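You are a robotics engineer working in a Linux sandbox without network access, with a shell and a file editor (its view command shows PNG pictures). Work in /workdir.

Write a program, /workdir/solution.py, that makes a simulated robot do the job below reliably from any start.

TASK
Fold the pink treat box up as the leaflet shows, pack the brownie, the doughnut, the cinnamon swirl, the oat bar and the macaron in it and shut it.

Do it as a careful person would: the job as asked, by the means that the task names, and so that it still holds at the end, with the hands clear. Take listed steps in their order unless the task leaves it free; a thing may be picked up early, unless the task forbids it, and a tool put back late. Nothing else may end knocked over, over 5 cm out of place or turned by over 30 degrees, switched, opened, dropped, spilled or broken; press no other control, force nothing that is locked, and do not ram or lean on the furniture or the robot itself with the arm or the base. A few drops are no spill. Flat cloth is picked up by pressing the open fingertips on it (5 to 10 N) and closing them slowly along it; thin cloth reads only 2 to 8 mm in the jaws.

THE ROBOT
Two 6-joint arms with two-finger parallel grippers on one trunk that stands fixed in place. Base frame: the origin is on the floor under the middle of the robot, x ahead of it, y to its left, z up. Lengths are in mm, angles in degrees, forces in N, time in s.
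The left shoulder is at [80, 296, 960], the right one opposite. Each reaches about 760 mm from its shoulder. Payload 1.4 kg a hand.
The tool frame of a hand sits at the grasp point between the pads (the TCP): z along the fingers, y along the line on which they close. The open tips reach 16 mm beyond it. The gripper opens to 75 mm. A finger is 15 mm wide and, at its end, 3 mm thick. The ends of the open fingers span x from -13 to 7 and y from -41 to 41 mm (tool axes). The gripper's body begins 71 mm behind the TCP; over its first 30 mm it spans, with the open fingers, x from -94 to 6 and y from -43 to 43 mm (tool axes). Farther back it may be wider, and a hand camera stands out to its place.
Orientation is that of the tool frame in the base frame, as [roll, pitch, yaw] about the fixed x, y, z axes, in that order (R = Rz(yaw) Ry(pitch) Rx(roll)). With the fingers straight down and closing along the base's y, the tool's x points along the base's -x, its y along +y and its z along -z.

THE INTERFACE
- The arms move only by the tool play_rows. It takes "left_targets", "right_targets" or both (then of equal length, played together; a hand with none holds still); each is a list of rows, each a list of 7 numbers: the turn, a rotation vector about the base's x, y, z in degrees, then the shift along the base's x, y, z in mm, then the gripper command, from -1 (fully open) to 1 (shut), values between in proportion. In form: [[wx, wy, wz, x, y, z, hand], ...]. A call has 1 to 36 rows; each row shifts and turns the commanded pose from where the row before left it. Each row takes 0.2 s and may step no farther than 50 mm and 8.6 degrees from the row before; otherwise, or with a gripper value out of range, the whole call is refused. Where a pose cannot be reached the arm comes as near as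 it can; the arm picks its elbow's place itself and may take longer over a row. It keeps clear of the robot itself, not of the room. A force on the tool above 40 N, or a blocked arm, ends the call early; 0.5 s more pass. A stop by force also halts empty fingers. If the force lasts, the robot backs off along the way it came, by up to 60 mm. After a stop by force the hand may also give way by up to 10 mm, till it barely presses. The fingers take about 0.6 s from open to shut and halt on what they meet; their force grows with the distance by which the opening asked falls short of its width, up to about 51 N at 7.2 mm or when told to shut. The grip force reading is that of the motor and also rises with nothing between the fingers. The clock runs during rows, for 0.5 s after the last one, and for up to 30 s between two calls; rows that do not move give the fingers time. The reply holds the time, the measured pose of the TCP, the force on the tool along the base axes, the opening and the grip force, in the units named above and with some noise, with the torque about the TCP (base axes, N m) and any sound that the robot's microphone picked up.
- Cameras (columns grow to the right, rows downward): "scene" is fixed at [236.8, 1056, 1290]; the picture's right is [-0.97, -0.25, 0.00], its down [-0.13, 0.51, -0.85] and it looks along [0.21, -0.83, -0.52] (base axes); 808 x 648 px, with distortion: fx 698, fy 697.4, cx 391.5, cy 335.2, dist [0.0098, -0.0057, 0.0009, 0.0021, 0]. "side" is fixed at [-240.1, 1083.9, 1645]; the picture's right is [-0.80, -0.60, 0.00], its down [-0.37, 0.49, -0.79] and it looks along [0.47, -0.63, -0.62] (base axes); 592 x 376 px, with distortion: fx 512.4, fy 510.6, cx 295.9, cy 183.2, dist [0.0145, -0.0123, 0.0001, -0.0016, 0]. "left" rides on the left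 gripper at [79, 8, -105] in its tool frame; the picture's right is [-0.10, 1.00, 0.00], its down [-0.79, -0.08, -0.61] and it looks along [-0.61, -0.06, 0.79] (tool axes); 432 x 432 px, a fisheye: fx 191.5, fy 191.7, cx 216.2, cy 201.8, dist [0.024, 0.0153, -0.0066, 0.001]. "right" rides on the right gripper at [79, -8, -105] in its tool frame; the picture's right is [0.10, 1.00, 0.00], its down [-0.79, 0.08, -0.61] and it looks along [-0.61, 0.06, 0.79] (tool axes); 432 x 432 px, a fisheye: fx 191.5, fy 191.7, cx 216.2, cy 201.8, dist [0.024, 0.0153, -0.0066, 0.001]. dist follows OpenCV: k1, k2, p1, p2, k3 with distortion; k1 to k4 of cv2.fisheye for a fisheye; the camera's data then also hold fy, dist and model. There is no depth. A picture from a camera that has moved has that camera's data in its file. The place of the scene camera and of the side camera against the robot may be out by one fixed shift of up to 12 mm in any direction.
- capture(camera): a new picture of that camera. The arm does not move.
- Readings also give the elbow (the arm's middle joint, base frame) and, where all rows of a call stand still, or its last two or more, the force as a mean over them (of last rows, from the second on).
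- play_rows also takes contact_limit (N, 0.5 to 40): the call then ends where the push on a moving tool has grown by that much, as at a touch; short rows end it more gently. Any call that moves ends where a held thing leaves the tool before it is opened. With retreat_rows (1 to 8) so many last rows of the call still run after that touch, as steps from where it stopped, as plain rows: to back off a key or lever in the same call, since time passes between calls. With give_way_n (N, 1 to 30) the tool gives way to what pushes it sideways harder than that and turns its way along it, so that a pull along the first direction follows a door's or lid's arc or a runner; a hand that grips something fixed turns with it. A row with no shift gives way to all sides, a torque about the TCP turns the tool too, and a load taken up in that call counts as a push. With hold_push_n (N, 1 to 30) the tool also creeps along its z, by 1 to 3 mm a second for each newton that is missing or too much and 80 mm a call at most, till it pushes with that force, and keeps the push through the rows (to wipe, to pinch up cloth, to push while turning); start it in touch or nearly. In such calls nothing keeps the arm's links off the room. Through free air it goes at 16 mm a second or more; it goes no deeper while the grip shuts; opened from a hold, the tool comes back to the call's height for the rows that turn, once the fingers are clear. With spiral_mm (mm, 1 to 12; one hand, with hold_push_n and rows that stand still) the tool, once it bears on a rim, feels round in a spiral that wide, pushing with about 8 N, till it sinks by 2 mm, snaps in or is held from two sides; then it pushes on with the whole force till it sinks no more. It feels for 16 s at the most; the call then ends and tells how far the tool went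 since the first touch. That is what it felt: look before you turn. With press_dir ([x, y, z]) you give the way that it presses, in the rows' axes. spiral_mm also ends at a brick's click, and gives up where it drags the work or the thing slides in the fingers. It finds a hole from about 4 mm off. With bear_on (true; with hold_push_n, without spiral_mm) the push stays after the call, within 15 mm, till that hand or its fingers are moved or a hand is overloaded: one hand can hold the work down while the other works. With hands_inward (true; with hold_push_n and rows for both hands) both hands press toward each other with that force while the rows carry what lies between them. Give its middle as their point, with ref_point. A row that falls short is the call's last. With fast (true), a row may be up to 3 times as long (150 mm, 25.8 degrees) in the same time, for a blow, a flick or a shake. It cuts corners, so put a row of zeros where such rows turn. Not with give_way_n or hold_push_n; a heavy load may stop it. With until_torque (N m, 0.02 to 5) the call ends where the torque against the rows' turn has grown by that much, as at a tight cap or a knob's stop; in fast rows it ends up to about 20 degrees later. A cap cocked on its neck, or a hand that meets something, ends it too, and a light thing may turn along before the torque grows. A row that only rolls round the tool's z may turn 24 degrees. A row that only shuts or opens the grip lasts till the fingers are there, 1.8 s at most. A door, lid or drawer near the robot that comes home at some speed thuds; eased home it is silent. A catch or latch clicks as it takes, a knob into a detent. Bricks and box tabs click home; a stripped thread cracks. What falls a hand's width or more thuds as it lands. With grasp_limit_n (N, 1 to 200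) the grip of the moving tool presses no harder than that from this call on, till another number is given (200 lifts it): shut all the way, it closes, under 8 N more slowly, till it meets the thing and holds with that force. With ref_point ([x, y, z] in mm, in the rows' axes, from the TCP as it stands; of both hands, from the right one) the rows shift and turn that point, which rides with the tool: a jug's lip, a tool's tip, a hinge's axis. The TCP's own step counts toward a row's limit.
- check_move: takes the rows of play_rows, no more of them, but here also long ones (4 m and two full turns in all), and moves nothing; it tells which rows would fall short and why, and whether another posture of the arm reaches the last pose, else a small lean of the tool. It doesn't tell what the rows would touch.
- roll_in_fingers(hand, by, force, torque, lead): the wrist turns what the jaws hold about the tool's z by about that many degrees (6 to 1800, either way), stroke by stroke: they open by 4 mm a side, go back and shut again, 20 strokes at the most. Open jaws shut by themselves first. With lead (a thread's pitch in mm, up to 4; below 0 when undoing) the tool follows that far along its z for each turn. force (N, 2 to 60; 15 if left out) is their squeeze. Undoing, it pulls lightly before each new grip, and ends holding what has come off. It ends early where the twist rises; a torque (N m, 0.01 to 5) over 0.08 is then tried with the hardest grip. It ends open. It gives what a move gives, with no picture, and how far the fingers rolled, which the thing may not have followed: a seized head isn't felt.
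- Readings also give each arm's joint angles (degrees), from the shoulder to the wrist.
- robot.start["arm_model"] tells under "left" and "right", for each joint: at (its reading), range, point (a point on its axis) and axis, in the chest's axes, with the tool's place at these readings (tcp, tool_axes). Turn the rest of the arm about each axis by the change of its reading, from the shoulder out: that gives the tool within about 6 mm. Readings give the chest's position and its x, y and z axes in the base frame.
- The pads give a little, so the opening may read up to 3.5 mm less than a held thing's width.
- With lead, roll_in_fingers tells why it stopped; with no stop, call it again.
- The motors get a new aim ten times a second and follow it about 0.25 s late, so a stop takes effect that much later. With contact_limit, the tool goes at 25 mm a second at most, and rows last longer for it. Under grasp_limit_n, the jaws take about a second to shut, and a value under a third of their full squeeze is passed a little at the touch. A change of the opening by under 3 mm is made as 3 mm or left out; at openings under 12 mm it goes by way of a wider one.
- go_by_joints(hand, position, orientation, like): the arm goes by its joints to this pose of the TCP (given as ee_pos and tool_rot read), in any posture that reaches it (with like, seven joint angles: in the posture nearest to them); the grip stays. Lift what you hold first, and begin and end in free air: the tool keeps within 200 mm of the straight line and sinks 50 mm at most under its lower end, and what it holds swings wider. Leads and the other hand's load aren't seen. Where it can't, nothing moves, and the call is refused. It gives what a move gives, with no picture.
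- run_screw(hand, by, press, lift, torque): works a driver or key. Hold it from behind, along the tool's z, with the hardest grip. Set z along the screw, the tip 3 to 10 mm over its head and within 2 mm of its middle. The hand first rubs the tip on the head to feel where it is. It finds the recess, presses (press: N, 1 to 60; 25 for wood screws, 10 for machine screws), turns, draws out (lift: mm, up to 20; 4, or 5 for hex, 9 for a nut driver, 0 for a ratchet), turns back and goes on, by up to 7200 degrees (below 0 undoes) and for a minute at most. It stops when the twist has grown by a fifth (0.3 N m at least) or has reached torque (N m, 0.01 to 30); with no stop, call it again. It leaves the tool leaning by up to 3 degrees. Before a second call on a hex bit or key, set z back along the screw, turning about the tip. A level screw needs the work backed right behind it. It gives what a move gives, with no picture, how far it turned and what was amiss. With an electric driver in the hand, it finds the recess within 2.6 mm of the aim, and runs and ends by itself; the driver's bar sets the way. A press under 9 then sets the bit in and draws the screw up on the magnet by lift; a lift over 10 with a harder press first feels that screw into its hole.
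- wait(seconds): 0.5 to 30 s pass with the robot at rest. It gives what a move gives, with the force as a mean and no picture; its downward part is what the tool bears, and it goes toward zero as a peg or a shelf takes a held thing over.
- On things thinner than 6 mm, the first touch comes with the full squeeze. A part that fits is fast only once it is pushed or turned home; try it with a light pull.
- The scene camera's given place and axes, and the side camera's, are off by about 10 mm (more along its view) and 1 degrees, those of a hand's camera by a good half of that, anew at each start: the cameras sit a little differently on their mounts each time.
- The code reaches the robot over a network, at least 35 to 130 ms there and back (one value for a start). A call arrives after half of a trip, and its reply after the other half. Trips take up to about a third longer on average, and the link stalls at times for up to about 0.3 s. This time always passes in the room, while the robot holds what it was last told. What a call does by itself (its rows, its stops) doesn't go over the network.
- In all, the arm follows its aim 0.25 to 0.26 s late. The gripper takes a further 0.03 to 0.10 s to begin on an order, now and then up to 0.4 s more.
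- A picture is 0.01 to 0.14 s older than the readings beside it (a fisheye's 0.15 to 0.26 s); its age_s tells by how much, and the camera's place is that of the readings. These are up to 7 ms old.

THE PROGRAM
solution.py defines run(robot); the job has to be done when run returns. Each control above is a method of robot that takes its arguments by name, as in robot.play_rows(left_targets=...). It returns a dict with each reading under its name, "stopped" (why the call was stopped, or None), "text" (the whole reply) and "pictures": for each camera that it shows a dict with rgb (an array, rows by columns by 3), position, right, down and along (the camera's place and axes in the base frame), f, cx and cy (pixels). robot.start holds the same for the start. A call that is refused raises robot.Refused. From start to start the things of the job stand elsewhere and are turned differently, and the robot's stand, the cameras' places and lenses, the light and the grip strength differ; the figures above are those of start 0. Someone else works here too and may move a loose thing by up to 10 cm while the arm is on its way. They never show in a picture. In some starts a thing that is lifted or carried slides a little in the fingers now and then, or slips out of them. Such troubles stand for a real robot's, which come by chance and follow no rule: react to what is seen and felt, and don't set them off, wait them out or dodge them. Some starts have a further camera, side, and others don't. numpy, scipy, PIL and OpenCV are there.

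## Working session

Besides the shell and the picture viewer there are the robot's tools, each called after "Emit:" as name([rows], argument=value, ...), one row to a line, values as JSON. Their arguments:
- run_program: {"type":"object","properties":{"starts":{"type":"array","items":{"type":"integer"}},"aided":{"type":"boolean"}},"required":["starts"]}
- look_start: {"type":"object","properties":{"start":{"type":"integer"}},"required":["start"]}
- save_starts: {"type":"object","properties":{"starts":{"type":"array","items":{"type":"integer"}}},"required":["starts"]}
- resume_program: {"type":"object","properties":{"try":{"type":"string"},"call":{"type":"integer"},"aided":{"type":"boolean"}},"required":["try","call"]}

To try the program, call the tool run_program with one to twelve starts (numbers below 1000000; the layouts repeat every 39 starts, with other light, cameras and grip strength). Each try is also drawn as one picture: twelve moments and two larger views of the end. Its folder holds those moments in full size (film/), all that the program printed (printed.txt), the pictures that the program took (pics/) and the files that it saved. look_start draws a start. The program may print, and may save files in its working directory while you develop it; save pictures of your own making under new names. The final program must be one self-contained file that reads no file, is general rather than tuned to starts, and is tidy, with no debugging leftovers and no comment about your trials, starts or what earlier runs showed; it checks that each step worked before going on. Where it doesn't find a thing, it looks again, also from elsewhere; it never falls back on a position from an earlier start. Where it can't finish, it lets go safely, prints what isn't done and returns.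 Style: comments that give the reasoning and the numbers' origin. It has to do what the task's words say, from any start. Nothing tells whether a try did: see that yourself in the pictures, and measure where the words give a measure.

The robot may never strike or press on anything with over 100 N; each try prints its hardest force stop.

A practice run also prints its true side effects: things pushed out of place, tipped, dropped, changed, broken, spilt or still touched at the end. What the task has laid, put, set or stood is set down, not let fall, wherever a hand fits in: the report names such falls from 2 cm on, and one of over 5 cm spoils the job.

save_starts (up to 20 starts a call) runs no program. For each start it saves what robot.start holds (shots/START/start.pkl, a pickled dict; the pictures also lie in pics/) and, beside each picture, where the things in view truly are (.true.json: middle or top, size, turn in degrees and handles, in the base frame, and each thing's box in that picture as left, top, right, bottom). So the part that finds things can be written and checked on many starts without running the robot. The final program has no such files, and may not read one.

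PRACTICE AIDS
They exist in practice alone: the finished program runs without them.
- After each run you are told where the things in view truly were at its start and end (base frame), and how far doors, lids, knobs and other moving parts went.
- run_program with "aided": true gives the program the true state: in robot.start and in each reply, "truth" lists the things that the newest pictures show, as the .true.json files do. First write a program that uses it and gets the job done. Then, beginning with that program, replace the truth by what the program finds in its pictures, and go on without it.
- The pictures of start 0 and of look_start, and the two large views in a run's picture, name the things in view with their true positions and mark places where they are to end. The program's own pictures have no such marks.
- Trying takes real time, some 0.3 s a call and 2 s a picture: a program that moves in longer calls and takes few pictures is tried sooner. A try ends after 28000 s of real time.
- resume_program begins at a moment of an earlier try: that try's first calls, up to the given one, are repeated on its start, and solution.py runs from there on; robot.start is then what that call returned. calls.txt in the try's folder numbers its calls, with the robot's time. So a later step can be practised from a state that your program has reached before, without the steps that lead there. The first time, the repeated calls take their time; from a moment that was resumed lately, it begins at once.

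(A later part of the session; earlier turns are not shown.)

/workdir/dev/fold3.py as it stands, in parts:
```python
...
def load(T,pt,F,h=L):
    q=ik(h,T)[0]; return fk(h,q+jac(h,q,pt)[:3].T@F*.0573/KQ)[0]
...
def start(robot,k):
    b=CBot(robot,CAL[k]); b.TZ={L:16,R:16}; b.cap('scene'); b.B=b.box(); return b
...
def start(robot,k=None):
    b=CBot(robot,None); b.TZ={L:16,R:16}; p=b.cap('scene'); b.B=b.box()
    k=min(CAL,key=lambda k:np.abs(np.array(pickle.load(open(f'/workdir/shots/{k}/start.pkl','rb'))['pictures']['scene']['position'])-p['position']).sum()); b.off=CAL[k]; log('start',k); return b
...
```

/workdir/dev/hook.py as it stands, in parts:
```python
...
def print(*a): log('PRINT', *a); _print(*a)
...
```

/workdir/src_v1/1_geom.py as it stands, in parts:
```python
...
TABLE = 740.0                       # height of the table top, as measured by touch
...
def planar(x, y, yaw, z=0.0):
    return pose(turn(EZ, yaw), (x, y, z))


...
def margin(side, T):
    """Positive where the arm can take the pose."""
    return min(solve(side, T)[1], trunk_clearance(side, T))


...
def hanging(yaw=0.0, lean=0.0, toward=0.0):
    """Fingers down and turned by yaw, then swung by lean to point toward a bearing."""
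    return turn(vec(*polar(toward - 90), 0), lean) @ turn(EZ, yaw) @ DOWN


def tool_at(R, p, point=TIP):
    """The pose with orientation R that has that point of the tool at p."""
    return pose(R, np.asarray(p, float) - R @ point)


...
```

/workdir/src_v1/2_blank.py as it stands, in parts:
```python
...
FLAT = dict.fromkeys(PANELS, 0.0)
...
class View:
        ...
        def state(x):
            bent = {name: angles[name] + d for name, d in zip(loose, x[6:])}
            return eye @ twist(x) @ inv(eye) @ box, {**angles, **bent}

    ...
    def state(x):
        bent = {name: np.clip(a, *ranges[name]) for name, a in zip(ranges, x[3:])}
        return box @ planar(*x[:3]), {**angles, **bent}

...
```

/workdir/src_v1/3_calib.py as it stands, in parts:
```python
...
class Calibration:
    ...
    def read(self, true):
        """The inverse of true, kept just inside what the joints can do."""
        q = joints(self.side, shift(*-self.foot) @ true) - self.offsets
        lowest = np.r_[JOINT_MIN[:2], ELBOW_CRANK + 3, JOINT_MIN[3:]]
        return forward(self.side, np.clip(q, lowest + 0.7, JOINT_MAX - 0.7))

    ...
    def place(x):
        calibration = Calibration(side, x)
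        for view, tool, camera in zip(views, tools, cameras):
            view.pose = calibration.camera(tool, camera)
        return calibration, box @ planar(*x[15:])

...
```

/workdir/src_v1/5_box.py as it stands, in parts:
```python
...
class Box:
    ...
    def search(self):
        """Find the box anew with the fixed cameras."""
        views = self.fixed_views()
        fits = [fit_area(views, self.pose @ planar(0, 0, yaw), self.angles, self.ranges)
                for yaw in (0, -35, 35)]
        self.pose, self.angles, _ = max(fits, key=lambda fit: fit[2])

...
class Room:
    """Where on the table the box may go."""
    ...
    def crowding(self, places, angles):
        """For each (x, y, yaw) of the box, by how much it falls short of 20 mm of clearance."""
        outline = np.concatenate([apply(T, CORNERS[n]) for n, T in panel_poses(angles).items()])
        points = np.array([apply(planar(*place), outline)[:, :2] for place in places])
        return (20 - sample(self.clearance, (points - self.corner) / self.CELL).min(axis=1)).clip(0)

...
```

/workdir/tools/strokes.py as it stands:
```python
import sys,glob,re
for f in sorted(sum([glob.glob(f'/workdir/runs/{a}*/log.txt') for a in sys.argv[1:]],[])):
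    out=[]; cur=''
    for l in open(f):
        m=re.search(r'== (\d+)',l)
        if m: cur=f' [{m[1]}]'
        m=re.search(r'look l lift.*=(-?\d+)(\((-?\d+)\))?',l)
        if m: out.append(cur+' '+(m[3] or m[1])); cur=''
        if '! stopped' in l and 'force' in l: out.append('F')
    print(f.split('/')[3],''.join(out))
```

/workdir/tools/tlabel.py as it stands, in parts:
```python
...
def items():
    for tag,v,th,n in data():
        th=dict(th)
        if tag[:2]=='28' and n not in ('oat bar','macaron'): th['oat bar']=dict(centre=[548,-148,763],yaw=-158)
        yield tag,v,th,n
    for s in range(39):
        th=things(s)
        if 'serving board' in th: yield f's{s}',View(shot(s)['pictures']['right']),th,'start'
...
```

```bash
cd /workdir && ls runs | tail -12; cat tools/lg; cat dev/hook.py; for s in 9 16 18; do tools/lg 094_start$s; done
```

```text
092_start33
092_start5
093_start1
093_start28
094_start0
094_start14
094_start15
094_start16
094_start18
094_start28
094_start38
094_start9
#!/bin/bash
# lg run [step [pattern]] : without step, a summary
cd /workdir/runs; for f in $1*/log.txt; do echo "## ${f%/*}"
if [ -z "$2" ]; then grep -v "^[0-9]*   \|^[0-9]* == \| DONE " $f | cut -c1-150; grep " DONE " $f | tail -1
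else awk -v k=$2 '$2=="=="{on=($3==k)} on' $f | grep -v "  t \|withdraw" | grep -E "${3:-.}" | sed 's/^\([0-9]*\)   /\1 /' | cut -c1-150; fi; done


# ======================================================================= DEV ONLY (logging)
import sys, pickle, glob, os, traceback, time
np.set_printoptions(precision=0, suppress=True, linewidth=250)
SH = {n: ''.join(w[0] for w in n.split()).upper() for n in PANELS}; SH.update({'lid': 'LID', 'flap': 'FL'})
TN = {n: 'pink treat box ' + {'flap': 'lid flap', 'left wing': 'left lid wing', 'right wing': 'right lid wing'}.get(n, n) for n in PANELS}
class D: truth = {}; calls = 0; job = None; last = {}; views = []; t = 0
_print = print
def log(*a):
    with open('log.txt', 'a') as f: _print(f'{D.t:.0f}', *a, file=f)
def print(*a): log('PRINT', *a); _print(*a)
def f0(v, n=0): return ','.join(f'{x:.{n}f}' for x in v)
def tplace():
    b = D.truth.get('pink treat box'); return vec(*b['centre'][:2], b['yaw']) if b else None
def tstate():
    if not D.truth: return ''
    b = D.truth['pink treat box']; s = f"| {f0(tplace())}" + (f" z{b['centre'][2]:.0f}" if b['centre'][2] > 742.5 else '')
    for n in PANELS:
        a = D.truth.get(TN[n], {}).get('now')
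        if a is not None and abs(a - D.last.get(n, 0)) >= 2: s += f' {SH[n]}={a:.0f}'; D.last[n] = a
    return s
def caller():
    f = sys._getframe(2)
    while f.f_code.co_name in ('move', 'travel', 'approach', 'check_grip', '_follow', '_look', '<lambda>'): f = f.f_back
    return f'{f.f_code.co_name}+{f.f_lineno - f.f_code.co_firstlineno}'
_call = Link.call
def call(self, control, **kw):
    D.calls += 1; r = _call(self, control, **kw); D.t = r.get('time', D.t)
    D.truth.update({t['name']: t for t in r.get('truth') or []})
    for k, v in r.items():
        if not (k.startswith(('left_', 'right_', 'chest', 'stop')) or 'joints allow' in k or k in ('text', 'time', 'truth', 'pictures', 'arm_model', 'taken')): log('  !', k, ':', str(v)[:200])
    return r
Link.call = call
_fol = Arm.follow
def _follow(self, way, *a, **kw):
    try: _fol(self, way, *a, **kw)
    finally:
        B = D.job.box.pose if D.job.box else np.eye(4); tr = sys._getframe(1).f_code.co_name == 'travel'
        m = min(margin(self.side, T) for T, _ in way)
        log(('  t ' if tr else '  m ') + self.side[0], caller(), f'p{f0(apply(inv(B) @ self.now, TIP))} e{f0(B[:3, :3].T @ apply(self.now - way[-1][0], TIP))} F{f0(B[:3, :3].T @ self.reading("ft_force"))} g{self.gap:.1f}/{self.reading("gripper_force"):.0f}' + (f' m{m:.0f}' if m < 1 else ''), tstate())
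Arm.follow = _follow
_tr = View.track
def track(self, box, angles, ranges, *a):
    r = _tr(self, box, angles, ranges, *a); D.fit = (r[2], self.agreement(r[0], r[1]), r[0][2, 3] - TABLE)
    D.views.append(dict(t=D.t, png=cv2.imencode('.png', self.data['rgb'])[1], data={k: v for k, v in self.data.items() if k != 'rgb'}, pose=self.pose, box=box, angles=dict(angles), ranges=ranges, result=r, truth=dict(D.truth)))
    return r
View.track = track
_lk = Box.look
def _look(self, arm):
    d = -1; ranges = self.ranges
    try: d = _lk(self, arm); return d
    finally:
        log('  look', arm.side[0], caller(), f'#{len(D.views) - 1} d{d:.0f} n{D.fit[0]} a{D.fit[1]:.2f} z{D.fit[2]:.1f}', 'err ' + f0(self.place - tplace(), 1) if D.truth else f0(self.place),
            *[f"{SH[n]}={self.angles[n]:.0f}" + (f"({D.truth[TN[n]]['now']:.0f})" if TN[n] in D.truth else '') for n in ranges or {}])
Box.look = _look
def terr(t):
    g = D.truth.get(t.name)
    if t.pose is None: return t.name[0] + '-'
    return t.name[0] + (f0(t.pose[:3, 3] - g['centre'] + (0, 0, t.height / 2)) + (f"/{(yaw_of(t.pose) - g['yaw'] + t.symmetry / 2) % t.symmetry - t.symmetry / 2:.0f}" if len(t.half) > 1 else '') if g else f0(t.pose[:3, 3]))
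_fit = Sight.fit; D.q = {}
def fit_(self, t, *a): r = _fit(self, t, *a); D.q[t.name] = r[1]; return r
Sight.fit = fit_
_up = Packer.update
def update_(self, sight): _up(self, sight); log('  treats', f'c{D.calls}', *[f'{terr(t)}(q{D.q[t.name]:.2f})' for t in self.waiting])
Packer.update = update_
def inbox():
    if not D.truth: return ''
    B = inv(planar(*tplace(), TABLE))
    return ' '.join(f"{n[0]}({f0(apply(B, D.truth[n]['centre']))}/{D.truth[n]['yaw'] - tplace()[2]:.0f})" for n in TREATS if n in D.truth and abs(apply(B, D.truth[n]['centre'])[1]) < 85)
def run(robot):
    job = D.job = Job(robot); first = 0; D.t = robot.start['time']
    D.truth.update({t['name']: t for t in robot.start.get('truth') or []})
    key = lambda r: np.r_[r['left_ee_pos'], r['right_ee_pos'], r['time'] / 20]
    if D.t > 1:
        S = min((pickle.load(open(f, 'rb')) for f in glob.glob(f'/workdir/runs/{RESUME}*/state*.pkl')), key=lambda S: norm(S['key'] - key(robot.start)))
        first, D.calls, D.truth = S['i'], S['calls'], {**S['truth'], **D.truth} if D.truth else {}; job.box = Box(job.link, None); job.room = Room.__new__(Room); job.room.__dict__ = S['room']; job.box.__dict__.update(S['box'])
        for a in (job.left, job.right): x, job.link.commands[a.side], a.opening = S[a.side]; job.link.adrift = set(); a.calibration = Calibration(a.side, x)
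        job.__dict__.update(S.get('extra', {}))
        if S.get('packer'):
            def mkt(d): t = Treat(d['name']); t.pose = d['pose']; return t
            P = job.packer = Packer(job.box, job.room, job.left, job.right); P.board = S['packer'][0]; P.waiting, P.packed = ([mkt(d) for d in l] for l in S['packer'][1:]); job.link.food = True
    try:
        for i, step in list(enumerate(job.steps()))[first:LAST]:
            if i:
                job.link.wait(0.5)
                pickle.dump(dict(i=i, calls=D.calls, truth=D.truth, key=key(job.link.readings), room=job.room.__dict__, box={k: v for k, v in job.box.__dict__.items() if k != 'link'},
                    extra={k: v for k, v in job.__dict__.items() if k not in ('link', 'left', 'right', 'box', 'room', 'packer')},
                    packer=job.packer and (job.packer.board, [t.__dict__ for t in job.packer.waiting], [t.__dict__ for t in job.packer.packed]),
                    **{a.side: (np.r_[a.calibration.offsets, a.calibration.foot, a.calibration.camera_error], job.link.commands[a.side], a.opening) for a in (job.left, job.right)}), open(f'state{i}.pkl', 'wb'))
            log(f'== {i} {step[0]} (call {D.calls})'); job.attempt(*step)
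            log('DONE', step[0], *[f"{SH[n]}={D.truth[TN[n]]['now']:.0f}" for n in PANELS if TN[n] in D.truth and abs(D.truth[TN[n]]['now']) > 2], f0(job.box.place), inbox())
        log('FINISHED')
    except Exception as e:
        log('FAIL', traceback.format_exc() if not isinstance(e, Failed) else e)
    pickle.dump(D.views, open('views.pkl', 'wb'))
## 094_start9
241 PRINT fold the left side: the left side is not between the fingers
352 PRINT fold the left side: left arm: stopped in row 12 (left hand): the force on the tool passed its limit at 51 N (the readings are from after the
360 PRINT left arm: row 1 (row 1: joint 4 at its end (1 is at the shoulder); short by 21.0 mm and 5.0 degrees)
361 PRINT fold the left side: left arm: row 1 (row 1: joint 4 at its end (1 is at the shoulder); short by 8.0 mm and 5.0 degrees)
368 PRINT left arm: row 1 (row 1: joint 4 at its end (1 is at the shoulder); short by 21.0 mm and 5.0 degrees)
370 PRINT fold the left side: left arm: row 1 (row 1: joint 4 at its end (1 is at the shoulder); short by 8.0 mm and 5.0 degrees)
376 PRINT left arm: row 1 (row 1: joint 4 at its end (1 is at the shoulder); short by 21.0 mm and 5.0 degrees)
376 FAIL fold the left side
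193 DONE calibrate the right arm RS=80 392,197,-1 
## 094_start16
255 PRINT fold the left side: left arm: stopped in row 10 (left hand): the force on the tool passed its limit at 48 N (the readings are from after the
1176 FINISHED
1176 DONE shut the lid RS=90 LS=89 RBE=90 LBE=90 RFE=90 LFE=90 FW=90 WT=88 IW=91 BW=88 LID=93 RW=100 LW=96 FL=87 390,126,-2 m(-1,47,15/159) c(54,41,14/67) d(-52,45,14/13) o(34,-21,14/0) b(-44,-19,17/89)
## 094_start18
252 PRINT fold the left side: left arm: stopped in row 11 (left hand): the force on the tool passed its limit at 60 N (the readings are from after the
259 PRINT left arm: row 1 (row 1: joint 4 at its end (1 is at the shoulder); short by 18.0 mm and 5.0 degrees)
967 PRINT pack treat 1 of 5: left arm: stopped in row 8 (left hand): the arm was blocked (hand on something outside); the commanded pose is now the me
1195 PRINT pack treat 5 of 5: the macaron is not in sight
1226 PRINT pack treat 5 of 5: the macaron is not in sight
1257 PRINT pack treat 5 of 5: the macaron is not in sight
1288 PRINT pack treat 5 of 5: the macaron is not in sight
1296 FAIL pack treat 5 of 5
1122 DONE pack treat 4 of 5 RS=90 LS=89 RBE=88 LBE=88 RFE=90 LFE=90 FW=90 WT=88 IW=91 BW=25 RW=98 LW=94 FL=46 406,159,-8 c(54,39,14/101) d(-57,41,14/57) o(33,-23,14/0) b(-44,-21,17/89)
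```

```bash
cd /workdir && tools/lg 094_start9 3 | cut -c1-135 | head -90
```

```text
## 094_start9
194 == 3 fold the left side (call 124)
199 look l stroke+7 #15 d1 n205 a0.99 z-0.7 err 8.9,-1.5,-0.2 LS=-1(-0)
201 look l stroke+7 #16 d1 n144 a0.99 z-1.0 err 8.3,-1.6,-0.4 LS=0(-0)
203 m l stroke+8 p-114,-0,3 e-2,-0,-0 F-2,-1,1 g63.9/0 | 385,199,-1
204 m l stroke+16 p-89,4,2 e-2,-1,0 F-0,-1,-1 g63.9/0 | 414,204,0
206 m l stroke+16 p-88,9,-2 e-1,-1,1 F-0,-0,3 g63.9/0 | 415,204,0
206 m l stroke+16 p-88,9,-3 e-1,-7,3 F-9,2,20 g63.9/0 | 415,204,0
208 m l stroke+18 p-89,8,-0 e4,-10,12 F-5,2,19 g62.6/9 | 415,204,0 LS=6
213 look l lift+15 #17 d27 n204 a0.99 z0.2 err 6.9,-1.0,0.3 LS=19(0)
215 look l stroke+7 #18 d1 n194 a0.99 z-0.8 err 7.9,-0.5,0.5 LS=16(0)
217 look l stroke+7 #19 d1 n145 a0.99 z-2.2 err 8.6,-1.3,0.3 LS=9(0)
219 m l stroke+8 p-114,-1,2 e-1,-1,-0 F-2,-0,1 g63.9/0 | 421,204,1
220 m l stroke+16 p-92,4,0 e-5,-1,-1 F-2,-0,2 g64.3/0 | 446,210,2
221 m l stroke+16 p-92,6,-2 e-5,-4,1 F-4,1,6 g64.3/0 | 446,210,2
222 m l stroke+16 p-93,7,-3 e-5,-9,4 F-10,4,26 g64.3/1 | 446,210,2
224 m l stroke+18 p-95,5,1 e4,-14,14 F-4,4,18 g61.5/6 | 446,209,2 LS=6
229 look l lift+15 #20 d21 n210 a0.99 z0.7 err 5.9,0.2,-0.0 LS=24(0)
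231 look l pinch+6 #21 d3 n153 a0.99 z-1.3 err 8.0,-1.1,0.5 LS=19(0)
233 look l pinch+6 #22 d1 n155 a0.99 z-1.5 err 8.4,-1.1,0.6 LS=19(0)
234 m l pinch+9 p-121,0,6 e0,0,1 F1,1,1 g62.9/0 | 447,209,2
235 m l pinch+18 p-122,0,4 e0,0,2 F1,2,4 g44.9/0 | 449,209,2
241 m l pinch+19 p-96,0,38 e1,0,0 F-2,0,0 g0.0/41 | 450,209,3
241 m l pinch+20 p-96,0,38 e1,0,0 F-1,-2,0 g0.0/40 | 450,209,3
241 PRINT fold the left side: the left side is not between the fingers
257 look l draw_near+20 #23 d2 n260 a0.99 z0.9 err 10.8,-0.4,-0.1 LS=-4(-0)
259 look l draw_near+20 #24 d1 n242 a0.99 z-0.5 err 10.6,-1.4,-0.2 LS=-3(-0)
265 m l draw_near+24 p-69,36,2 e34,-4,2 F7,-1,17 g0.0/40 | 387,211,0
267 m l draw_near+27 p-69,37,70 e0,1,-2 F0,0,-0 g0.0/41 | 387,211,0
267 look l draw_near+29 #25 d18 n262 a0.99 z1.7 err 9.4,-1.8,0.0 LS=-3(0)
270 look l bring+13 #26 d2 n197 a0.99 z1.1 err 9.9,-2.9,-0.4 LS=-1(0)
272 look l bring+13 #27 d1 n151 a0.99 z-0.2 err 9.1,-2.5,-0.3 LS=-2(0)
274 m l bring+14 p97,1,32 e0,1,-0 F-2,1,-0 g18.4/0 | 386,211,0
275 m l bring+15 p95,1,31 e-1,1,-1 F-1,-0,0 g2.4/47 | 386,211,0 RS=90
276 m l bring+15 p96,1,32 e-0,1,0 F-3,1,1 g2.4/28 | 386,211,0
279 m l bring+17 p94,-17,31 e3,1,-1 F3,-1,0 g2.4/28 | 385,194,-1
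281 m l bring+20 p104,0,73 e0,0,-2 F0,0,-2 g40.5/0 | 385,194,-1 RS=80
281 look l bring+21 #28 d5 n167 a0.99 z1.8 err 9.9,-2.3,0.7 LS=-2(0)
287 look l stroke+7 #29 d2 n200 a0.99 z-0.8 err 9.1,-0.7,0.7 LS=-1(0)
288 look l stroke+7 #30 d1 n144 a0.99 z-1.2 err 9.1,-2.2,0.4 LS=1(0)
291 m l stroke+8 p-113,-1,3 e-1,-1,0 F-2,0,1 g63.2/0 | 390,195,0
292 m l stroke+16 p-90,4,2 e-3,-0,0 F1,1,-0 g63.2/0 | 418,199,2
293 m l stroke+16 p-89,8,-2 e-2,-2,1 F-2,-1,3 g63.2/0 | 419,200,2
294 m l stroke+16 p-89,8,-3 e-2,-8,4 F-8,3,25 g63.2/0 | 419,200,2
296 m l stroke+18 p-90,7,0 e4,-12,13 F-4,4,20 g61.5/9 | 419,200,2 LS=6
301 look l lift+15 #31 d28 n218 a0.99 z-1.3 err 10.2,-1.3,0.0 LS=4(0)
303 look l stroke+7 #32 d1 n213 a0.98 z-1.1 err 9.4,-0.7,-0.0 LS=0(0)
304 look l stroke+7 #33 d0 n149 a0.99 z-1.3 err 9.5,-0.7,-0.2 LS=2(0)
307 m l stroke+8 p-114,-1,3 e-1,-1,0 F-1,0,-0 g63.6/0 | 425,200,2
308 m l stroke+16 p-96,3,0 e-9,-1,-1 F-4,-2,2 g63.9/1 | 446,205,3
309 m l stroke+16 p-96,5,-1 e-8,-6,2 F-4,0,14 g63.9/0 | 446,205,3
310 m l stroke+16 p-97,4,-3 e-9,-11,4 F-9,2,29 g63.9/1 | 446,205,3
312 m l stroke+18 p-98,3,1 e3,-15,14 F-4,3,17 g62.2/7 | 446,205,3 LS=4
317 look l lift+15 #34 d19 n212 a0.99 z0.1 err 7.3,-0.2,0.4 LS=20(1)
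319 look l stroke+7 #35 d1 n224 a0.99 z-1.2 err 8.2,0.1,0.6 LS=15(1)
321 look l stroke+7 #36 d3 n175 a0.99 z-1.8 err 9.5,-2.5,0.5 LS=2(1)
323 m l stroke+8 p-119,-0,3 e-7,-0,-0 F-3,-1,2 g64.3/1 | 447,205,3
324 m l stroke+16 p-117,1,1 e-29,-4,-0 F-13,3,22 g64.3/1 | 447,205,3
325 m l stroke+16 p-118,1,0 e-30,-6,1 F-9,2,27 g64.3/2 | 447,205,3
326 m l stroke+16 p-118,1,0 e-30,-5,1 F-9,3,27 g64.3/2 | 447,205,3
327 m l stroke+18 p-119,1,1 e-13,-7,5 F-7,3,25 g63.9/16 | 447,205,3
330 m l stroke+24 p-116,1,10 e-29,-4,12 F-6,2,23 g61.2/16 | 447,205,3 LS=20
332 m l stroke+24 p-114,1,16 e-46,-2,25 F-6,-0,14 g51.7/5 | 451,205,4 LS=34
334 m l stroke+24 p-108,1,21 e-56,0,49 F-8,1,19 g48.3/16 | 452,206,4 LS=48
336 m l stroke+29 p-100,-3,30 e10,-3,-10 F-2,1,2 g68.0/0 m-4 | 464,206,5 LS=19
336 look l lift+15 #37 d16 n126 a0.99 z-0.1 err 7.6,-0.7,0.2 LS=22(19)
339 look l pinch+6 #38 d2 n179 a0.99 z-1.1 err 9.0,-2.5,0.3 LS=20(19)
340 look l pinch+6 #39 d1 n176 a0.99 z-1.4 err 8.8,-2.8,0.4 LS=19(19)
341 m l pinch+9 p-122,-1,6 e-1,-1,1 F-0,0,1 g63.2/0 | 464,207,5
342 m l pinch+18 p-122,-1,4 e1,-1,2 F-2,3,14 g47.9/11 | 464,206,5
349 m l pinch+19 p-95,-1,40 e2,-1,0 F-2,-0,1 g2.0/28 | 467,204,5 LS=88
350 m l pinch+20 p-95,-1,40 e2,-1,0 F-2,0,1 g2.0/27 | 467,204,5
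352 m l overfold+4 p-53,-17,34 e14,-17,7 F-5,1,5 g2.7/18 m-21 | 485,182,-3 LS=124
352 PRINT fold the left side: left arm: stopped in row 12 (left hand): the force on the tool passed its limit at 51 N (the readings are
356 ! left hand out of reach, approached as far as the arm can : row 1 (row 1: joint 4 at its end (1 is at the shoulder); short by 13.0
356 ! left hand out of reach, approached as far as the arm can : row 1 (row 1: joint 4 at its end (1 is at the shoulder); short by 16.0
357 ! left hand out of reach, approached as far as the arm can : row 1 (row 1: joint 4 at its end (1 is at the shoulder); short by 16.0
360 ! left hand out of reach, approached as far as the arm can : row 1 (row 1: joint 4 at its end (1 is at the shoulder); short by 21.0
360 PRINT left arm: row 1 (row 1: joint 4 at its end (1 is at the shoulder); short by 21.0 mm and 5.0 degrees)
361 ! left hand out of reach, approached as far as the arm can : row 1 (row 1: joint 4 at its end (1 is at the shoulder); short by 8.0 
361 PRINT fold the left side: left arm: row 1 (row 1: joint 4 at its end (1 is at the shoulder); short by 8.0 mm and 5.0 degrees)
364 ! left hand out of reach, approached as far as the arm can : row 1 (row 1: joint 4 at its end (1 is at the shoulder); short by 16.0
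365 ! left hand out of reach, approached as far as the arm can : row 1 (row 1: joint 4 at its end (1 is at the shoulder); short by 16.0
366 ! left hand out of reach, approached as far as the arm can : row 1 (row 1: joint 4 at its end (1 is at the shoulder); short by 17.0
368 ! left hand out of reach, approached as far as the arm can : row 1 (row 1: joint 4 at its end (1 is at the shoulder); short by 21.0
368 PRINT left arm: row 1 (row 1: joint 4 at its end (1 is at the shoulder); short by 21.0 mm and 5.0 degrees)
370 ! left hand out of reach, approached as far as the arm can : row 1 (row 1: joint 4 at its end (1 is at the shoulder); short by 8.0 
370 PRINT fold the left side: left arm: row 1 (row 1: joint 4 at its end (1 is at the shoulder); short by 8.0 mm and 5.0 degrees)
373 ! left hand out of reach, approached as far as the arm can : row 1 (row 1: joint 4 at its end (1 is at the shoulder); short by 16.0
374 ! left hand out of reach, approached as far as the arm can : row 1 (row 1: joint 4 at its end (1 is at the shoulder); short by 16.0
```

```bash
cd /workdir && for s in 0 14 15 16 18 28 38 9; do python3 tools/strokes.py 094_start$s; done; tools/lg 094_start18 3 | cut -c1-135 | head -40
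```

```text
094_start0  [1] 12 29 [3] 3 11 25 [4] 10 24 [11] 14 31 [12] 13 31 [13] 14 31
094_start14  [1] 14 30 [3] 1 3 12 28 [4] 8 22 [11] 14 30 [12] 0 16 35 [13] 0 13 29
094_start15  [1] 8 17 32 [3] 13 30 [4] 9 25
094_start16  [1] 14 30 [3] 0 16 30 [4] 9 24 [11] 14 30 [12] 16 32 [13] 0 20
094_start18  [1] 12 28 [3] 1 21 [4] 8 24 [11] 14 30 [12] 14 32 [13] -0 21
094_start28  [1] 10 27 [3] 14 30 [4] 7 23 [11] 13 30 [12] 14 31 [13] 14 33
094_start38  [1] 13 [3] 0 12 28 [4] 8 24 [11] 14 31 [12] 15 30 [13] 1 20
094_start9  [1] 14 31 [3] 0 0 0 1 19
## 094_start18
196 == 3 fold the left side (call 123)
200 look l stroke+7 #15 d1 n191 a0.99 z-1.2 err 3.9,0.6,-0.2 LS=-1(1)
202 look l stroke+7 #16 d0 n129 a0.99 z-1.8 err 3.7,0.6,-0.3 LS=5(1)
205 m l stroke+8 p-114,0,2 e-1,0,-1 F-2,-1,-0 g64.0/0 | 392,271,1
206 m l stroke+16 p-88,8,2 e-3,0,0 F-1,-1,2 g64.0/0 | 422,278,3
207 m l stroke+16 p-86,12,-1 e-2,-0,0 F-1,0,1 g64.0/0 | 423,279,3
208 m l stroke+16 p-85,17,-4 e-2,-1,0 F-1,-0,1 g64.0/0 | 424,279,3
210 m l stroke+18 p-87,17,-1 e1,-1,11 F0,0,6 g57.8/7 | 426,280,3 LS=8
215 look l lift+15 #17 d31 n198 a0.99 z-0.1 err 2.7,-0.3,-0.1 LS=16(1)
217 look l stroke+7 #18 d1 n196 a0.99 z-1.5 err 3.5,-0.4,0.1 LS=-0(1)
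219 look l stroke+7 #19 d1 n129 a0.99 z-0.7 err 3.2,-0.7,0.2 LS=11(1)
221 m l stroke+8 p-113,1,3 e-1,1,0 F-1,-0,1 g64.0/1 | 431,280,3
223 m l stroke+16 p-102,4,-1 e-16,-3,-2 F-2,1,4 g64.0/2 | 446,284,4
224 m l stroke+16 p-102,7,-3 e-16,-6,-1 F-3,-0,6 g64.4/1 | 446,284,4
225 m l stroke+16 p-102,6,-4 e-17,-11,2 F-9,1,27 g64.4/2 | 446,284,4
227 m l stroke+18 p-106,6,-5 e-0,-11,8 F-8,3,32 g62.7/15 | 446,284,4
229 m l stroke+24 p-102,6,6 e-33,-8,15 F-4,4,33 g61.7/16 | 446,284,4 LS=20
231 m l stroke+24 p-100,6,13 e-55,-4,30 F-5,4,24 g54.1/7 | 446,284,4 LS=37
234 m l stroke+24 p-94,5,19 e-57,-1,48 F-1,1,18 g48.8/16 | 450,284,5 LS=50
236 m l stroke+29 p-86,1,29 e9,1,-12 F-1,0,0 g68.3/0 m-2 | 454,284,5 LS=21
236 look l lift+15 #20 d23 n98 a0.99 z0.9 err 3.5,-0.1,0.1 LS=20(21)
239 look l pinch+6 #21 d3 n117 a0.99 z-0.2 err 4.0,-3.0,0.3 LS=21(21)
240 look l pinch+6 #22 d1 n109 a0.99 z-0.5 err 3.7,-3.4,0.4 LS=21(21)
241 m l pinch+9 p-122,-1,6 e-0,-1,1 F-0,1,0 g64.4/0 | 454,284,5
242 m l pinch+18 p-123,-0,2 e0,-0,0 F-1,0,2 g46.2/3 | 454,284,5
248 m l pinch+19 p-95,-0,42 e2,-0,1 F-2,-0,0 g2.3/26 | 457,283,5 z744 LS=87
249 m l pinch+20 p-95,-0,42 e2,-0,1 F-2,-0,0 g2.3/25 | 457,283,5 z744
252 m l overfold+4 p-49,-8,32 e17,-8,3 F2,0,4 g3.0/18 m-15 | 481,270,-2 LS=125
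252 PRINT fold the left side: left arm: stopped in row 11 (left hand): the force on the tool passed its limit at 60 N (the readings are
255 ! left hand out of reach, approached as far as the arm can : row 1 (row 1: joint 4 at its end (1 is at the shoulder); short by 23.0
256 ! left hand out of reach, approached as far as the arm can : row 1 (row 1: joint 4 at its end (1 is at the shoulder); short by 15.0
257 ! left hand out of reach, approached as far as the arm can : row 1 (row 1: joint 4 at its end (1 is at the shoulder); short by 15.0
259 ! left hand out of reach, approached as far as the arm can : row 1 (row 1: joint 4 at its end (1 is at the shoulder); short by 18.0
259 PRINT left arm: row 1 (row 1: joint 4 at its end (1 is at the shoulder); short by 18.0 mm and 5.0 degrees)
266 look l draw_near+20 #23 d4 n289 a1.00 z1.7 err 4.7,-0.6,0.3 LS=69(68)
267 look l draw_near+20 #24 d0 n266 a1.00 z0.3 err 4.6,-1.1,0.3 LS=68(68)
273 m l draw_near+24 p-83,38,1 e22,6,2 F6,2,13 g0.0/36 | 420,280,-3
275 m l draw_near+27 p-83,40,70 e0,2,-1 F0,0,-2 g0.0/36 | 420,280,-3
275 look l draw_near+29 #25 d10 n265 a0.99 z1.6 err 3.1,0.1,0.2 LS=68(68)
```

```bash
cd /workdir; sed -n '/def stroke/,/def pinch/p' src_v1/6_fold.py; python3 - <<'E'
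import pickle,glob
for f in sorted(glob.glob('runs/094*/state3.pkl')):
    S=pickle.load(open(f,'rb')); print(f, S['room']['edge'], S['box']['pose'][:2,3].round(), [ (k,v['centre'],v['size']) for k,v in S['truth'].items() if 'table' in k or 'counter' in k])
E
```

```text
    def stroke(self, top, squeeze, height):
        """Bend the flap up by about top degrees; tells whether its edge was held to the end.

        One fingertip pins the card just inside the hinge, the other pad bites on the flap's cut
        edge, and the hand rolls over the pinning tip."""
        arm, width, gap = self.arm, self.width, self.width + 10
        outer = self.outer(gap)
        self.approach(-6, width + 5, 25, outer, gap, height)
        arm.follow([(self.at(-6, width + u, z, outer), gap)
                    for u, z in ((5, 4), (5, -0.7), (-6, -0.7))], pace=6)
        # That has nudged the blank along, so its edge is now known to lie at the fingertip.
        nudged = shift(min(0, self.where(outer)[0] - width + 0.5), 0, 0)
        self.box.pose = self.box.pose @ self.frame @ nudged @ inv(self.frame)
        press = 0
        for _ in range(3):
            press = arm.trim(press, 18)
            arm.move(self.at(-3.5, width - 1, 0, outer, press, 3), pace=6)
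        u = self.where(self.inner(gap))[0]
        arm.move(self.at(-2.5, u + 3, CARD, self.inner(gap - 3), press, 3), gap - 25, rows=3,
                 twirl=2, squeeze=squeeze)
        pin = self.inner(arm.gap)
        u = self.where(pin)[0]
        for leans in np.array_split(np.arange(0, top + 1, 2.3), top // 15):
            press = arm.trim(press, 17 if leans[0] < 30 else 14)
            arm.follow([(self.at(lean, u, CARD, pin, press, 3), gap - 25) for lean in leans],
                       twirl=5)
        held, gap = arm.reading("gripper_force") > 6, arm.gap
        u, z = self.where(self.inner(gap))
        z = max(CARD, z)
        arm.follow([(self.at(top, u, z, self.inner(gap), 4), gap + 3)]
                   + [(self.at(top, u - back, z + up, self.inner(gap + wider), press), gap + wider)
                      for wider, back, up, press in ((8, 0, 0, 2), (14, 0, 1, 0), (20, 3, 5, 0),
                                                     (20, 5, 12, 0))], pace=12)
        return held

    def lift(self):
        """Raise the flap's edge far enough for a finger to get behind it."""
        self.expect(self.angle, 0, 40)
        height = 80
        for _ in range(6):
            fresh = self.angle < 5          # an unbroken crease lets the edge slip early anyway
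            try:
                held = self.stroke(*((32, 15) if fresh else (46, 20)), height)
                height = 30
            except Stopped as why:
                if "force" not in str(why):
                    raise
                self.arm.withdraw()
                held, height = False, 80
            self.expect(27 if held and not fresh else 12, 5, 40)
            self.box.look(self.arm)
            if self.angle > (16 if held and not fresh else 22):
                return
        raise Stopped(f"the {self.name} does not come up")

    def pinch(self):
runs/094_start0/state3.pkl 250 [393. 292.] []
runs/094_start14/state3.pkl 160 [385. 223.] []
runs/094_start15/state3.pkl 200 [381. 318.] []
runs/094_start16/state3.pkl 275 [390. 190.] []
runs/094_start18/state3.pkl 295 [392. 270.] []
runs/094_start28/state3.pkl 250 [385. 190.] []
runs/094_start38/state3.pkl 255 [382. 190.] []
runs/094_start9/state3.pkl 290 [392. 197.] []
```

```bash
cd /workdir && tools/lg 094_start28 3 "stroke\+(8|16|18|24|29)" | cut -c1-135 | head -18; tools/lg 094_start14 3 "stroke\+(8|16|18|24|29)" | cut -c1-135 | head -22; tools/lg 094_start0 3 "stroke\+(8|16|18|24|29)" | cut -c1-135 | head -16
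```

```text
## 094_start28
200 m l stroke+8 p-113,-1,2 e-1,-1,-0 F-1,1,1 g63.9/0 | 389,189,-1
201 m l stroke+16 p-109,2,-1 e-22,-2,-2 F-6,0,2 g64.5/2 | 396,191,0
202 m l stroke+16 p-109,3,-2 e-22,-7,1 F-14,3,27 g64.5/2 | 396,191,0
203 m l stroke+16 p-109,3,-2 e-22,-7,1 F-13,2,26 g64.5/3 | 396,191,0
205 m l stroke+18 p-112,2,-3 e-9,-9,5 F-10,4,28 g64.2/16 | 396,191,0
208 m l stroke+24 p-108,2,9 e-34,-5,13 F-5,3,28 g62.3/15 | 396,191,0 LS=23
210 m l stroke+24 p-104,2,15 e-48,-1,27 F-1,2,21 g51.1/0 | 401,191,0 LS=15
212 m l stroke+29 p-108,-1,33 e-1,-1,-1 F-0,0,-1 g71.3/0 | 401,191,0
218 m l stroke+8 p-113,-1,3 e-1,-1,1 F-1,0,0 g63.2/0 | 404,191,0
220 m l stroke+16 p-116,0,1 e-29,-4,-1 F-7,2,17 g63.5/2 | 404,191,0
221 m l stroke+16 p-117,1,0 e-29,-7,1 F-5,2,30 g63.5/2 | 404,191,0
222 m l stroke+16 p-117,1,0 e-29,-6,1 F-5,2,28 g63.5/1 | 404,191,0
223 m l stroke+18 p-120,0,-0 e-14,-8,4 F-6,4,28 g58.0/17 | 404,191,0
225 m l stroke+24 p-118,1,7 e-31,-3,9 F-4,-0,17 g48.7/17 | 409,191,0 LS=30
228 m l stroke+24 p-114,1,13 e-51,-3,27 F-2,1,22 g48.0/17 | 409,191,0 LS=46
230 m l stroke+24 p-109,1,20 e-54,0,46 F-3,1,19 g46.2/17 | 409,191,0 LS=63
233 m l stroke+29 p-111,-1,39 e-0,-1,-1 F-0,0,-1 g66.7/0 | 410,191,0 LS=30
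## 094_start14
195 m l stroke+8 p-123,-1,2 e-11,-1,-1 F-3,1,11 g64.1/1 | 378,222,-1
197 m l stroke+16 p-121,-1,1 e-35,-6,-1 F-13,5,29 g63.3/0 | 378,222,-1
198 m l stroke+16 p-121,-1,1 e-35,-6,-1 F-6,2,17 g64.1/1 | 379,222,-1
199 m l stroke+16 p-123,-3,1 e-38,-11,1 F-2,3,11 g63.8/0 | 379,222,-1
211 m l stroke+8 p-123,0,2 e-10,0,-0 F-4,1,6 g64.1/0 | 380,222,-1
212 m l stroke+16 p-121,1,1 e-35,-5,-1 F-10,5,34 g64.1/2 | 380,222,-1
213 m l stroke+16 p-121,0,1 e-35,-3,-2 F-8,5,20 g63.8/0 | 380,222,-1
214 m l stroke+16 p-120,1,1 e-35,-5,-1 F-14,5,32 g63.0/0 | 380,222,-1
215 m l stroke+18 p-120,0,1 e-17,-5,2 F-5,4,29 g58.2/17 | 380,221,-1
218 m l stroke+24 p-118,0,9 e-31,-3,8 F-3,1,11 g52.9/0 | 383,221,-1 LS=11
220 m l stroke+24 p-107,1,11 e-43,-5,22 F-2,2,21 g37.5/0 | 384,221,-1 LS=3
222 m l stroke+24 p-104,0,15 e-48,-2,40 F-2,1,20 g37.2/0 | 384,221,-1
224 m l stroke+29 p-105,-1,35 e-0,-1,-1 F1,-0,-1 g57.4/0 | 384,221,-1
231 m l stroke+8 p-123,-1,2 e-11,-1,-1 F-4,1,11 g63.3/1 | 384,221,-1
232 m l stroke+16 p-120,-0,1 e-34,-5,-1 F-4,2,26 g63.3/1 | 385,221,-1
233 m l stroke+16 p-120,-0,1 e-34,-6,-1 F-4,2,25 g63.6/1 | 385,221,-1
234 m l stroke+16 p-120,-0,1 e-34,-7,-0 F-6,2,23 g63.6/2 | 385,221,-1
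236 m l stroke+18 p-121,-0,1 e-16,-7,3 F-5,1,24 g56.8/17 | 383,221,-1
238 m l stroke+24 p-118,0,10 e-35,-5,12 F-6,1,21 g56.0/12 | 383,221,-1 LS=20
240 m l stroke+24 p-115,0,16 e-52,-4,29 F-5,1,22 g48.2/11 | 386,221,-1 LS=34
243 m l stroke+29 p-118,-2,32 e1,-2,-1 F1,-0,-1 g68.6/0 | 387,221,-1 LS=12
## 094_start0
182 m l stroke+8 p-115,1,2 e-3,1,-1 F-3,0,0 g64.1/0 | 396,297,0
184 m l stroke+16 p-117,2,0 e-31,-7,-1 F-12,3,22 g64.1/1 | 396,296,0
184 m l stroke+16 p-117,2,0 e-32,-9,-1 F-10,3,26 g64.1/1 | 396,296,0
185 m l stroke+16 p-117,2,0 e-32,-9,-0 F-9,3,26 g64.4/2 | 396,296,0
187 m l stroke+18 p-119,2,-0 e-16,-8,3 F-12,7,32 g64.1/14 | 396,296,0
190 m l stroke+24 p-105,1,8 e-23,-7,7 F-1,2,14 g41.2/0 | 400,296,0 LS=3
192 m l stroke+24 p-101,2,11 e-43,-9,24 F-5,2,19 g37.1/0 | 399,296,0
194 m l stroke+29 p-105,2,28 e-1,2,-2 F0,-0,-1 g57.1/0 | 399,296,0
200 m l stroke+8 p-120,-0,2 e-8,-0,-1 F-2,1,1 g63.2/0 | 399,296,0
201 m l stroke+16 p-119,1,1 e-34,-9,-1 F-16,4,31 g63.5/2 | 399,296,0
202 m l stroke+16 p-119,1,1 e-34,-8,-2 F-14,5,24 g63.5/2 | 399,296,0
203 m l stroke+16 p-119,1,1 e-34,-8,-1 F-15,5,29 g63.5/2 | 399,296,0
204 m l stroke+18 p-120,1,1 e-19,-8,2 F-9,5,23 g63.5/14 | 399,296,0
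207 m l stroke+24 p-117,1,10 e-34,-8,11 F-7,2,19 g59.2/10 | 399,296,0 LS=21
209 m l stroke+24 p-107,2,12 e-46,-8,25 F-2,0,15 g37.7/0 | 402,296,0 LS=11
```

```bash
cd /workdir && cat > /tmp/a.py <<'E'
exec(open('/workdir/tools/lib.py').read())
import glob,pickle,re
for y in (190,240,300):
  print(y,[ (x,[round(margin('left',planar(x,y,0,TABLE)@tool_at(hanging(90*w),(96.5,0,32)))) for w in (1,-1)]) for x in (440,455,470,480)])
rooms={}
for f in sorted(glob.glob('runs/*/state[1-9].pkl')):
    k=int(re.search(r'start(\d+)',f)[1])%39
    try: S=pickle.load(open(f,'rb'))
    except Exception as e: continue
    if 'room' in S and 'clearance' in S['room']: rooms[k]=S['room']
pickle.dump(rooms,open('out/rooms.pkl','wb'))
for k,r in sorted(rooms.items()):
    R=Room.__new__(Room); R.__dict__=r; ang={**FLAT,'right side':80}
    x0=max(430,R.edge+170)
    pl=np.array(list(itertools.product([x0],np.arange(190,340,10),(0,-5,5,-10,10))))
    c=R.crowding(pl,ang); p0=R.place(ang,190)
    print(k,R.edge,p0,R.crowding([p0],ang).round(),'->',pl[c.argmin()],c.min().round())
E
python3 /tmp/a.py
```

```text
190 [(440, [20, 15]), (455, [18, 8]), (470, [10, 1]), (480, [5, -4])]
240 [(440, [26, 22]), (455, [20, 15]), (470, [12, 7]), (480, [7, 2])]
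300 [(440, [26, 26]), (455, [19, 19]), (470, [12, 12]), (480, [7, 7])]
0 250 [385 290   0] [0.] -> [430 290  10] 0.0
1 195 [385 190   0] [0.] -> [430 190   0] 0.0
3 200 [380 200   0] [0.] -> [430 210   5] 0.0
9 290 [390 190   0] [24.] -> [460 310  10] 0.0
14 160 [385 220   0] [0.] -> [430 320  -5] 2.0
15 200 [385 320   0] [0.] -> [430 310   5] 0.0
16 275 [385 190   0] [0.] -> [445 190   0] 0.0
18 295 [395 270   0] [0.] -> [465 280   0] 0.0
22 290 [390 190   0] [0.] -> [460 190   0] 0.0
28 250 [385 190   0] [0.] -> [430 190   0] 0.0
38 255 [385 190   0] [0.] -> [430 190   0] 0.0
```

```bash
cd /workdir && awk '$1>=352 && $1<=362' runs/094_start9/log.txt | cut -c1-260; tail -12 runs/094_start9/calls.txt | cut -c1-200; awk '$1>=252 && $1<=266' runs/094_start18/log.txt | cut -c1-230
```

```text
352   m l overfold+4 p-53,-17,34 e14,-17,7 F-5,1,5 g2.7/18 m-21 | 485,182,-3 LS=124
352 PRINT fold the left side: left arm: stopped in row 12 (left hand): the force on the tool passed its limit at 51 N (the readings are from after the stop); the commanded pose is now the measured one
354   m r withdraw+8 p-224,-516,190 e-0,0,0 F2,-1,0 g75.1/0 | 490,182,-3
356   ! left hand out of reach, approached as far as the arm can : row 1 (row 1: joint 4 at its end (1 is at the shoulder); short by 13.0 mm and 3.0 degrees)
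356   m l withdraw+6 p-44,-14,26 e6,2,-10 F-4,0,2 g74.8/0 m-3 | 498,183,-2 LS=86
356   ! left hand out of reach, approached as far as the arm can : row 1 (row 1: joint 4 at its end (1 is at the shoulder); short by 16.0 mm and 4.0 degrees)
356   m l withdraw+6 p-44,-14,26 e-2,-0,-3 F-3,1,3 g74.8/0 m-1 | 498,183,-2
357   ! left hand out of reach, approached as far as the arm can : row 1 (row 1: joint 4 at its end (1 is at the shoulder); short by 16.0 mm and 4.0 degrees)
357   m l withdraw+6 p-44,-14,26 e-2,-0,-3 F-3,1,3 g74.8/0 m-1 | 498,183,-2
359   t r park+4 p-229,-585,190 e0,0,0 F-1,-0,0 g75.1/0 | 498,183,-2
360   ! left hand out of reach, approached as far as the arm can : row 1 (row 1: joint 4 at its end (1 is at the shoulder); short by 21.0 mm and 5.0 degrees)
360   t l park+4 p-44,-14,26 e85,-263,-184 F-3,1,3 g75.1/0 | 498,183,-2
360 PRINT left arm: row 1 (row 1: joint 4 at its end (1 is at the shoulder); short by 21.0 mm and 5.0 degrees)
361   ! left hand out of reach, approached as far as the arm can : row 1 (row 1: joint 4 at its end (1 is at the shoulder); short by 8.0 mm and 5.0 degrees)
361   t l draw_near+20 p-78,-1,26 e-78,-31,-54 F-3,-0,3 g75.1/0 | 498,183,-2
361 PRINT fold the left side: left arm: row 1 (row 1: joint 4 at its end (1 is at the shoulder); short by 8.0 mm and 5.0 degrees)
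255 368.2 s capture
256 368.3 s capture
257 369.9 s play_rows
258 371.1 s play_rows
259 371.9 s go_by_joints
260 372.7 s play_rows
261 373.5 s play_rows
262 374.3 s play_rows
263 375.7 s play_rows
264 376.5 s play_rows
265 376.6 s capture
266 376.7 s capture
252   m l overfold+4 p-49,-8,32 e17,-8,3 F2,0,4 g3.0/18 m-15 | 481,270,-2 LS=125
252 PRINT fold the left side: left arm: stopped in row 11 (left hand): the force on the tool passed its limit at 60 N (the readings are from after the stop); the commanded pose is now the measured one
253   m r withdraw+8 p-217,-594,191 e0,-1,-0 F2,-1,1 g74.9/0 | 481,270,-2
255   ! left hand out of reach, approached as far as the arm can : row 1 (row 1: joint 4 at its end (1 is at the shoulder); short by 23.0 mm and 5.0 degrees)
255   m l withdraw+6 p-43,-5,25 e4,3,-10 F0,1,3 g74.9/0 m-3 | 491,272,-1 LS=82
256   ! left hand out of reach, approached as far as the arm can : row 1 (row 1: joint 4 at its end (1 is at the shoulder); short by 15.0 mm and 4.0 degrees)
256   m l withdraw+6 p-43,-5,25 e-2,-0,-3 F0,0,4 g74.9/0 m-1 | 491,272,-1
257   ! left hand out of reach, approached as far as the arm can : row 1 (row 1: joint 4 at its end (1 is at the shoulder); short by 15.0 mm and 4.0 degrees)
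257   m l withdraw+6 p-43,-5,25 e-2,-0,-3 F1,0,3 g74.9/0 m-1 | 491,272,-1
258   t r park+4 p-222,-662,191 e-1,1,1 F-2,1,-1 g74.9/0 | 491,272,-1
259   ! left hand out of reach, approached as far as the arm can : row 1 (row 1: joint 4 at its end (1 is at the shoulder); short by 18.0 mm and 5.0 degrees)
259   t l park+4 p-43,-5,25 e79,-176,-185 F-0,1,4 g74.9/0 | 491,272,-1
259 PRINT left arm: row 1 (row 1: joint 4 at its end (1 is at the shoulder); short by 18.0 mm and 5.0 degrees)
265   t l draw_near+20 p5,32,76 e5,2,-4 F3,0,0 g0.0/36 | 494,272,-1 LS=68
266   look l draw_near+20 #23 d4 n289 a1.00 z1.7 err 4.7,-0.6,0.3 LS=69(68)
```

```bash
cd /workdir && awk '$1>=945 && $1<=975' runs/094_start18/log.txt | cut -c1-190; python3 - <<'E'
import pickle
S=pickle.load(open('/workdir/runs/094_start18/state15.pkl','rb'))
for k,v in S['truth'].items():
    if not k.startswith('pink treat box '): print(k,v.get('centre'),v.get('size'),v.get('yaw'))
E
ls runs/094_start18/pics | tail -60 | head -20 | tr '\n' ' '
```

```text
947   t l go+4 p234,-114,88 e-1,1,-3 F4,-2,0 g74.9/0 | 410,158,-9
947   treats c551 m12,-42,0(q0.46) c12,-13,0(q0.38) d3,-3,0(q0.48) o5,1,0/2(q0.00) b5,-1,0/-3(q0.08)
950   m l pick+13 p247,-121,23 e-1,1,2 F0,-1,1 g74.9/0 | 410,158,-9
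953   m l pick+14 p248,-121,21 e-1,0,1 F2,-2,1 g49.5/8 | 410,158,-9
954   m l pick+15 p248,-121,21 e-1,0,1 F3,-0,-0 g49.5/8 | 410,158,-9
956   m l put+3 p248,-122,82 e-0,-0,-4 F-0,0,-2 g49.5/8 | 410,158,-9
963   t l put+5 p56,40,80 e-2,-1,-2 F2,0,-1 g49.5/8 | 410,158,-9
963   look l put+6 #107 d5 n38 a0.99 z-0.0 err 2.9,-1.2,0.1
964   m l put+8 p56,40,80 e-2,-0,-2 F1,-0,-2 g49.5/7 | 410,158,-9
967   m l put+10 p57,28,16 e-2,-13,5 F0,1,14 g49.5/8 | 409,158,-9 z747
967 PRINT pack treat 1 of 5: left arm: stopped in row 8 (left hand): the arm was blocked (hand on something outside); the commanded pose is now the measured one
968   m r withdraw+8 p-33,-497,191 e2,1,1 F2,-0,0 g74.9/0 | 409,158,-9 z748
970   m l withdraw+6 p56,28,19 e1,2,0 F2,1,7 g74.6/0 | 409,158,-9 z749
972   m l withdraw+7 p27,19,74 e-1,4,-2 F2,-1,-1 g74.6/0 | 401,159,-8
974   m l withdraw+8 p16,93,129 e0,5,-1 F-3,0,1 g74.6/0 | 401,159,-8
pink treat box [410.0, 158.0, 741.0] [193.0, 158.0, 3.0] -9.0
brownie [454.0, 19.0, 766.0] [50.0, 50.0, 28.0] -87.0
doughnut [539.0, 17.0, 763.0] [52.0, 52.0, 23.0] -91.0
cinnamon swirl [624.0, 15.0, 763.0] [54.0, 54.0, 22.0] -51.0
oat bar [475.0, -85.0, 763.0] [75.0, 40.0, 22.0] -4.0
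macaron [595.0, -87.0, 764.0] [43.0, 43.0, 24.0] -91.0
serving board [536.0, -38.0, 746.0] [190.0, 250.0, 12.0] -91.0
box leaflet [815.0, 344.0, 873.0] [420.0, 193.0, 265.0] -99.0
711_right.json 711_right.png 713_right.json 713_right.png 715_right.json 715_right.png 718_left.json 718_left.png 723_scene.json 723_scene.png 724_side.json 724_side.png 726_right.json 726_right.png 728_right.json 728_right.png 730_right.json 730_right.png 732_right.json 732_right.png 
```

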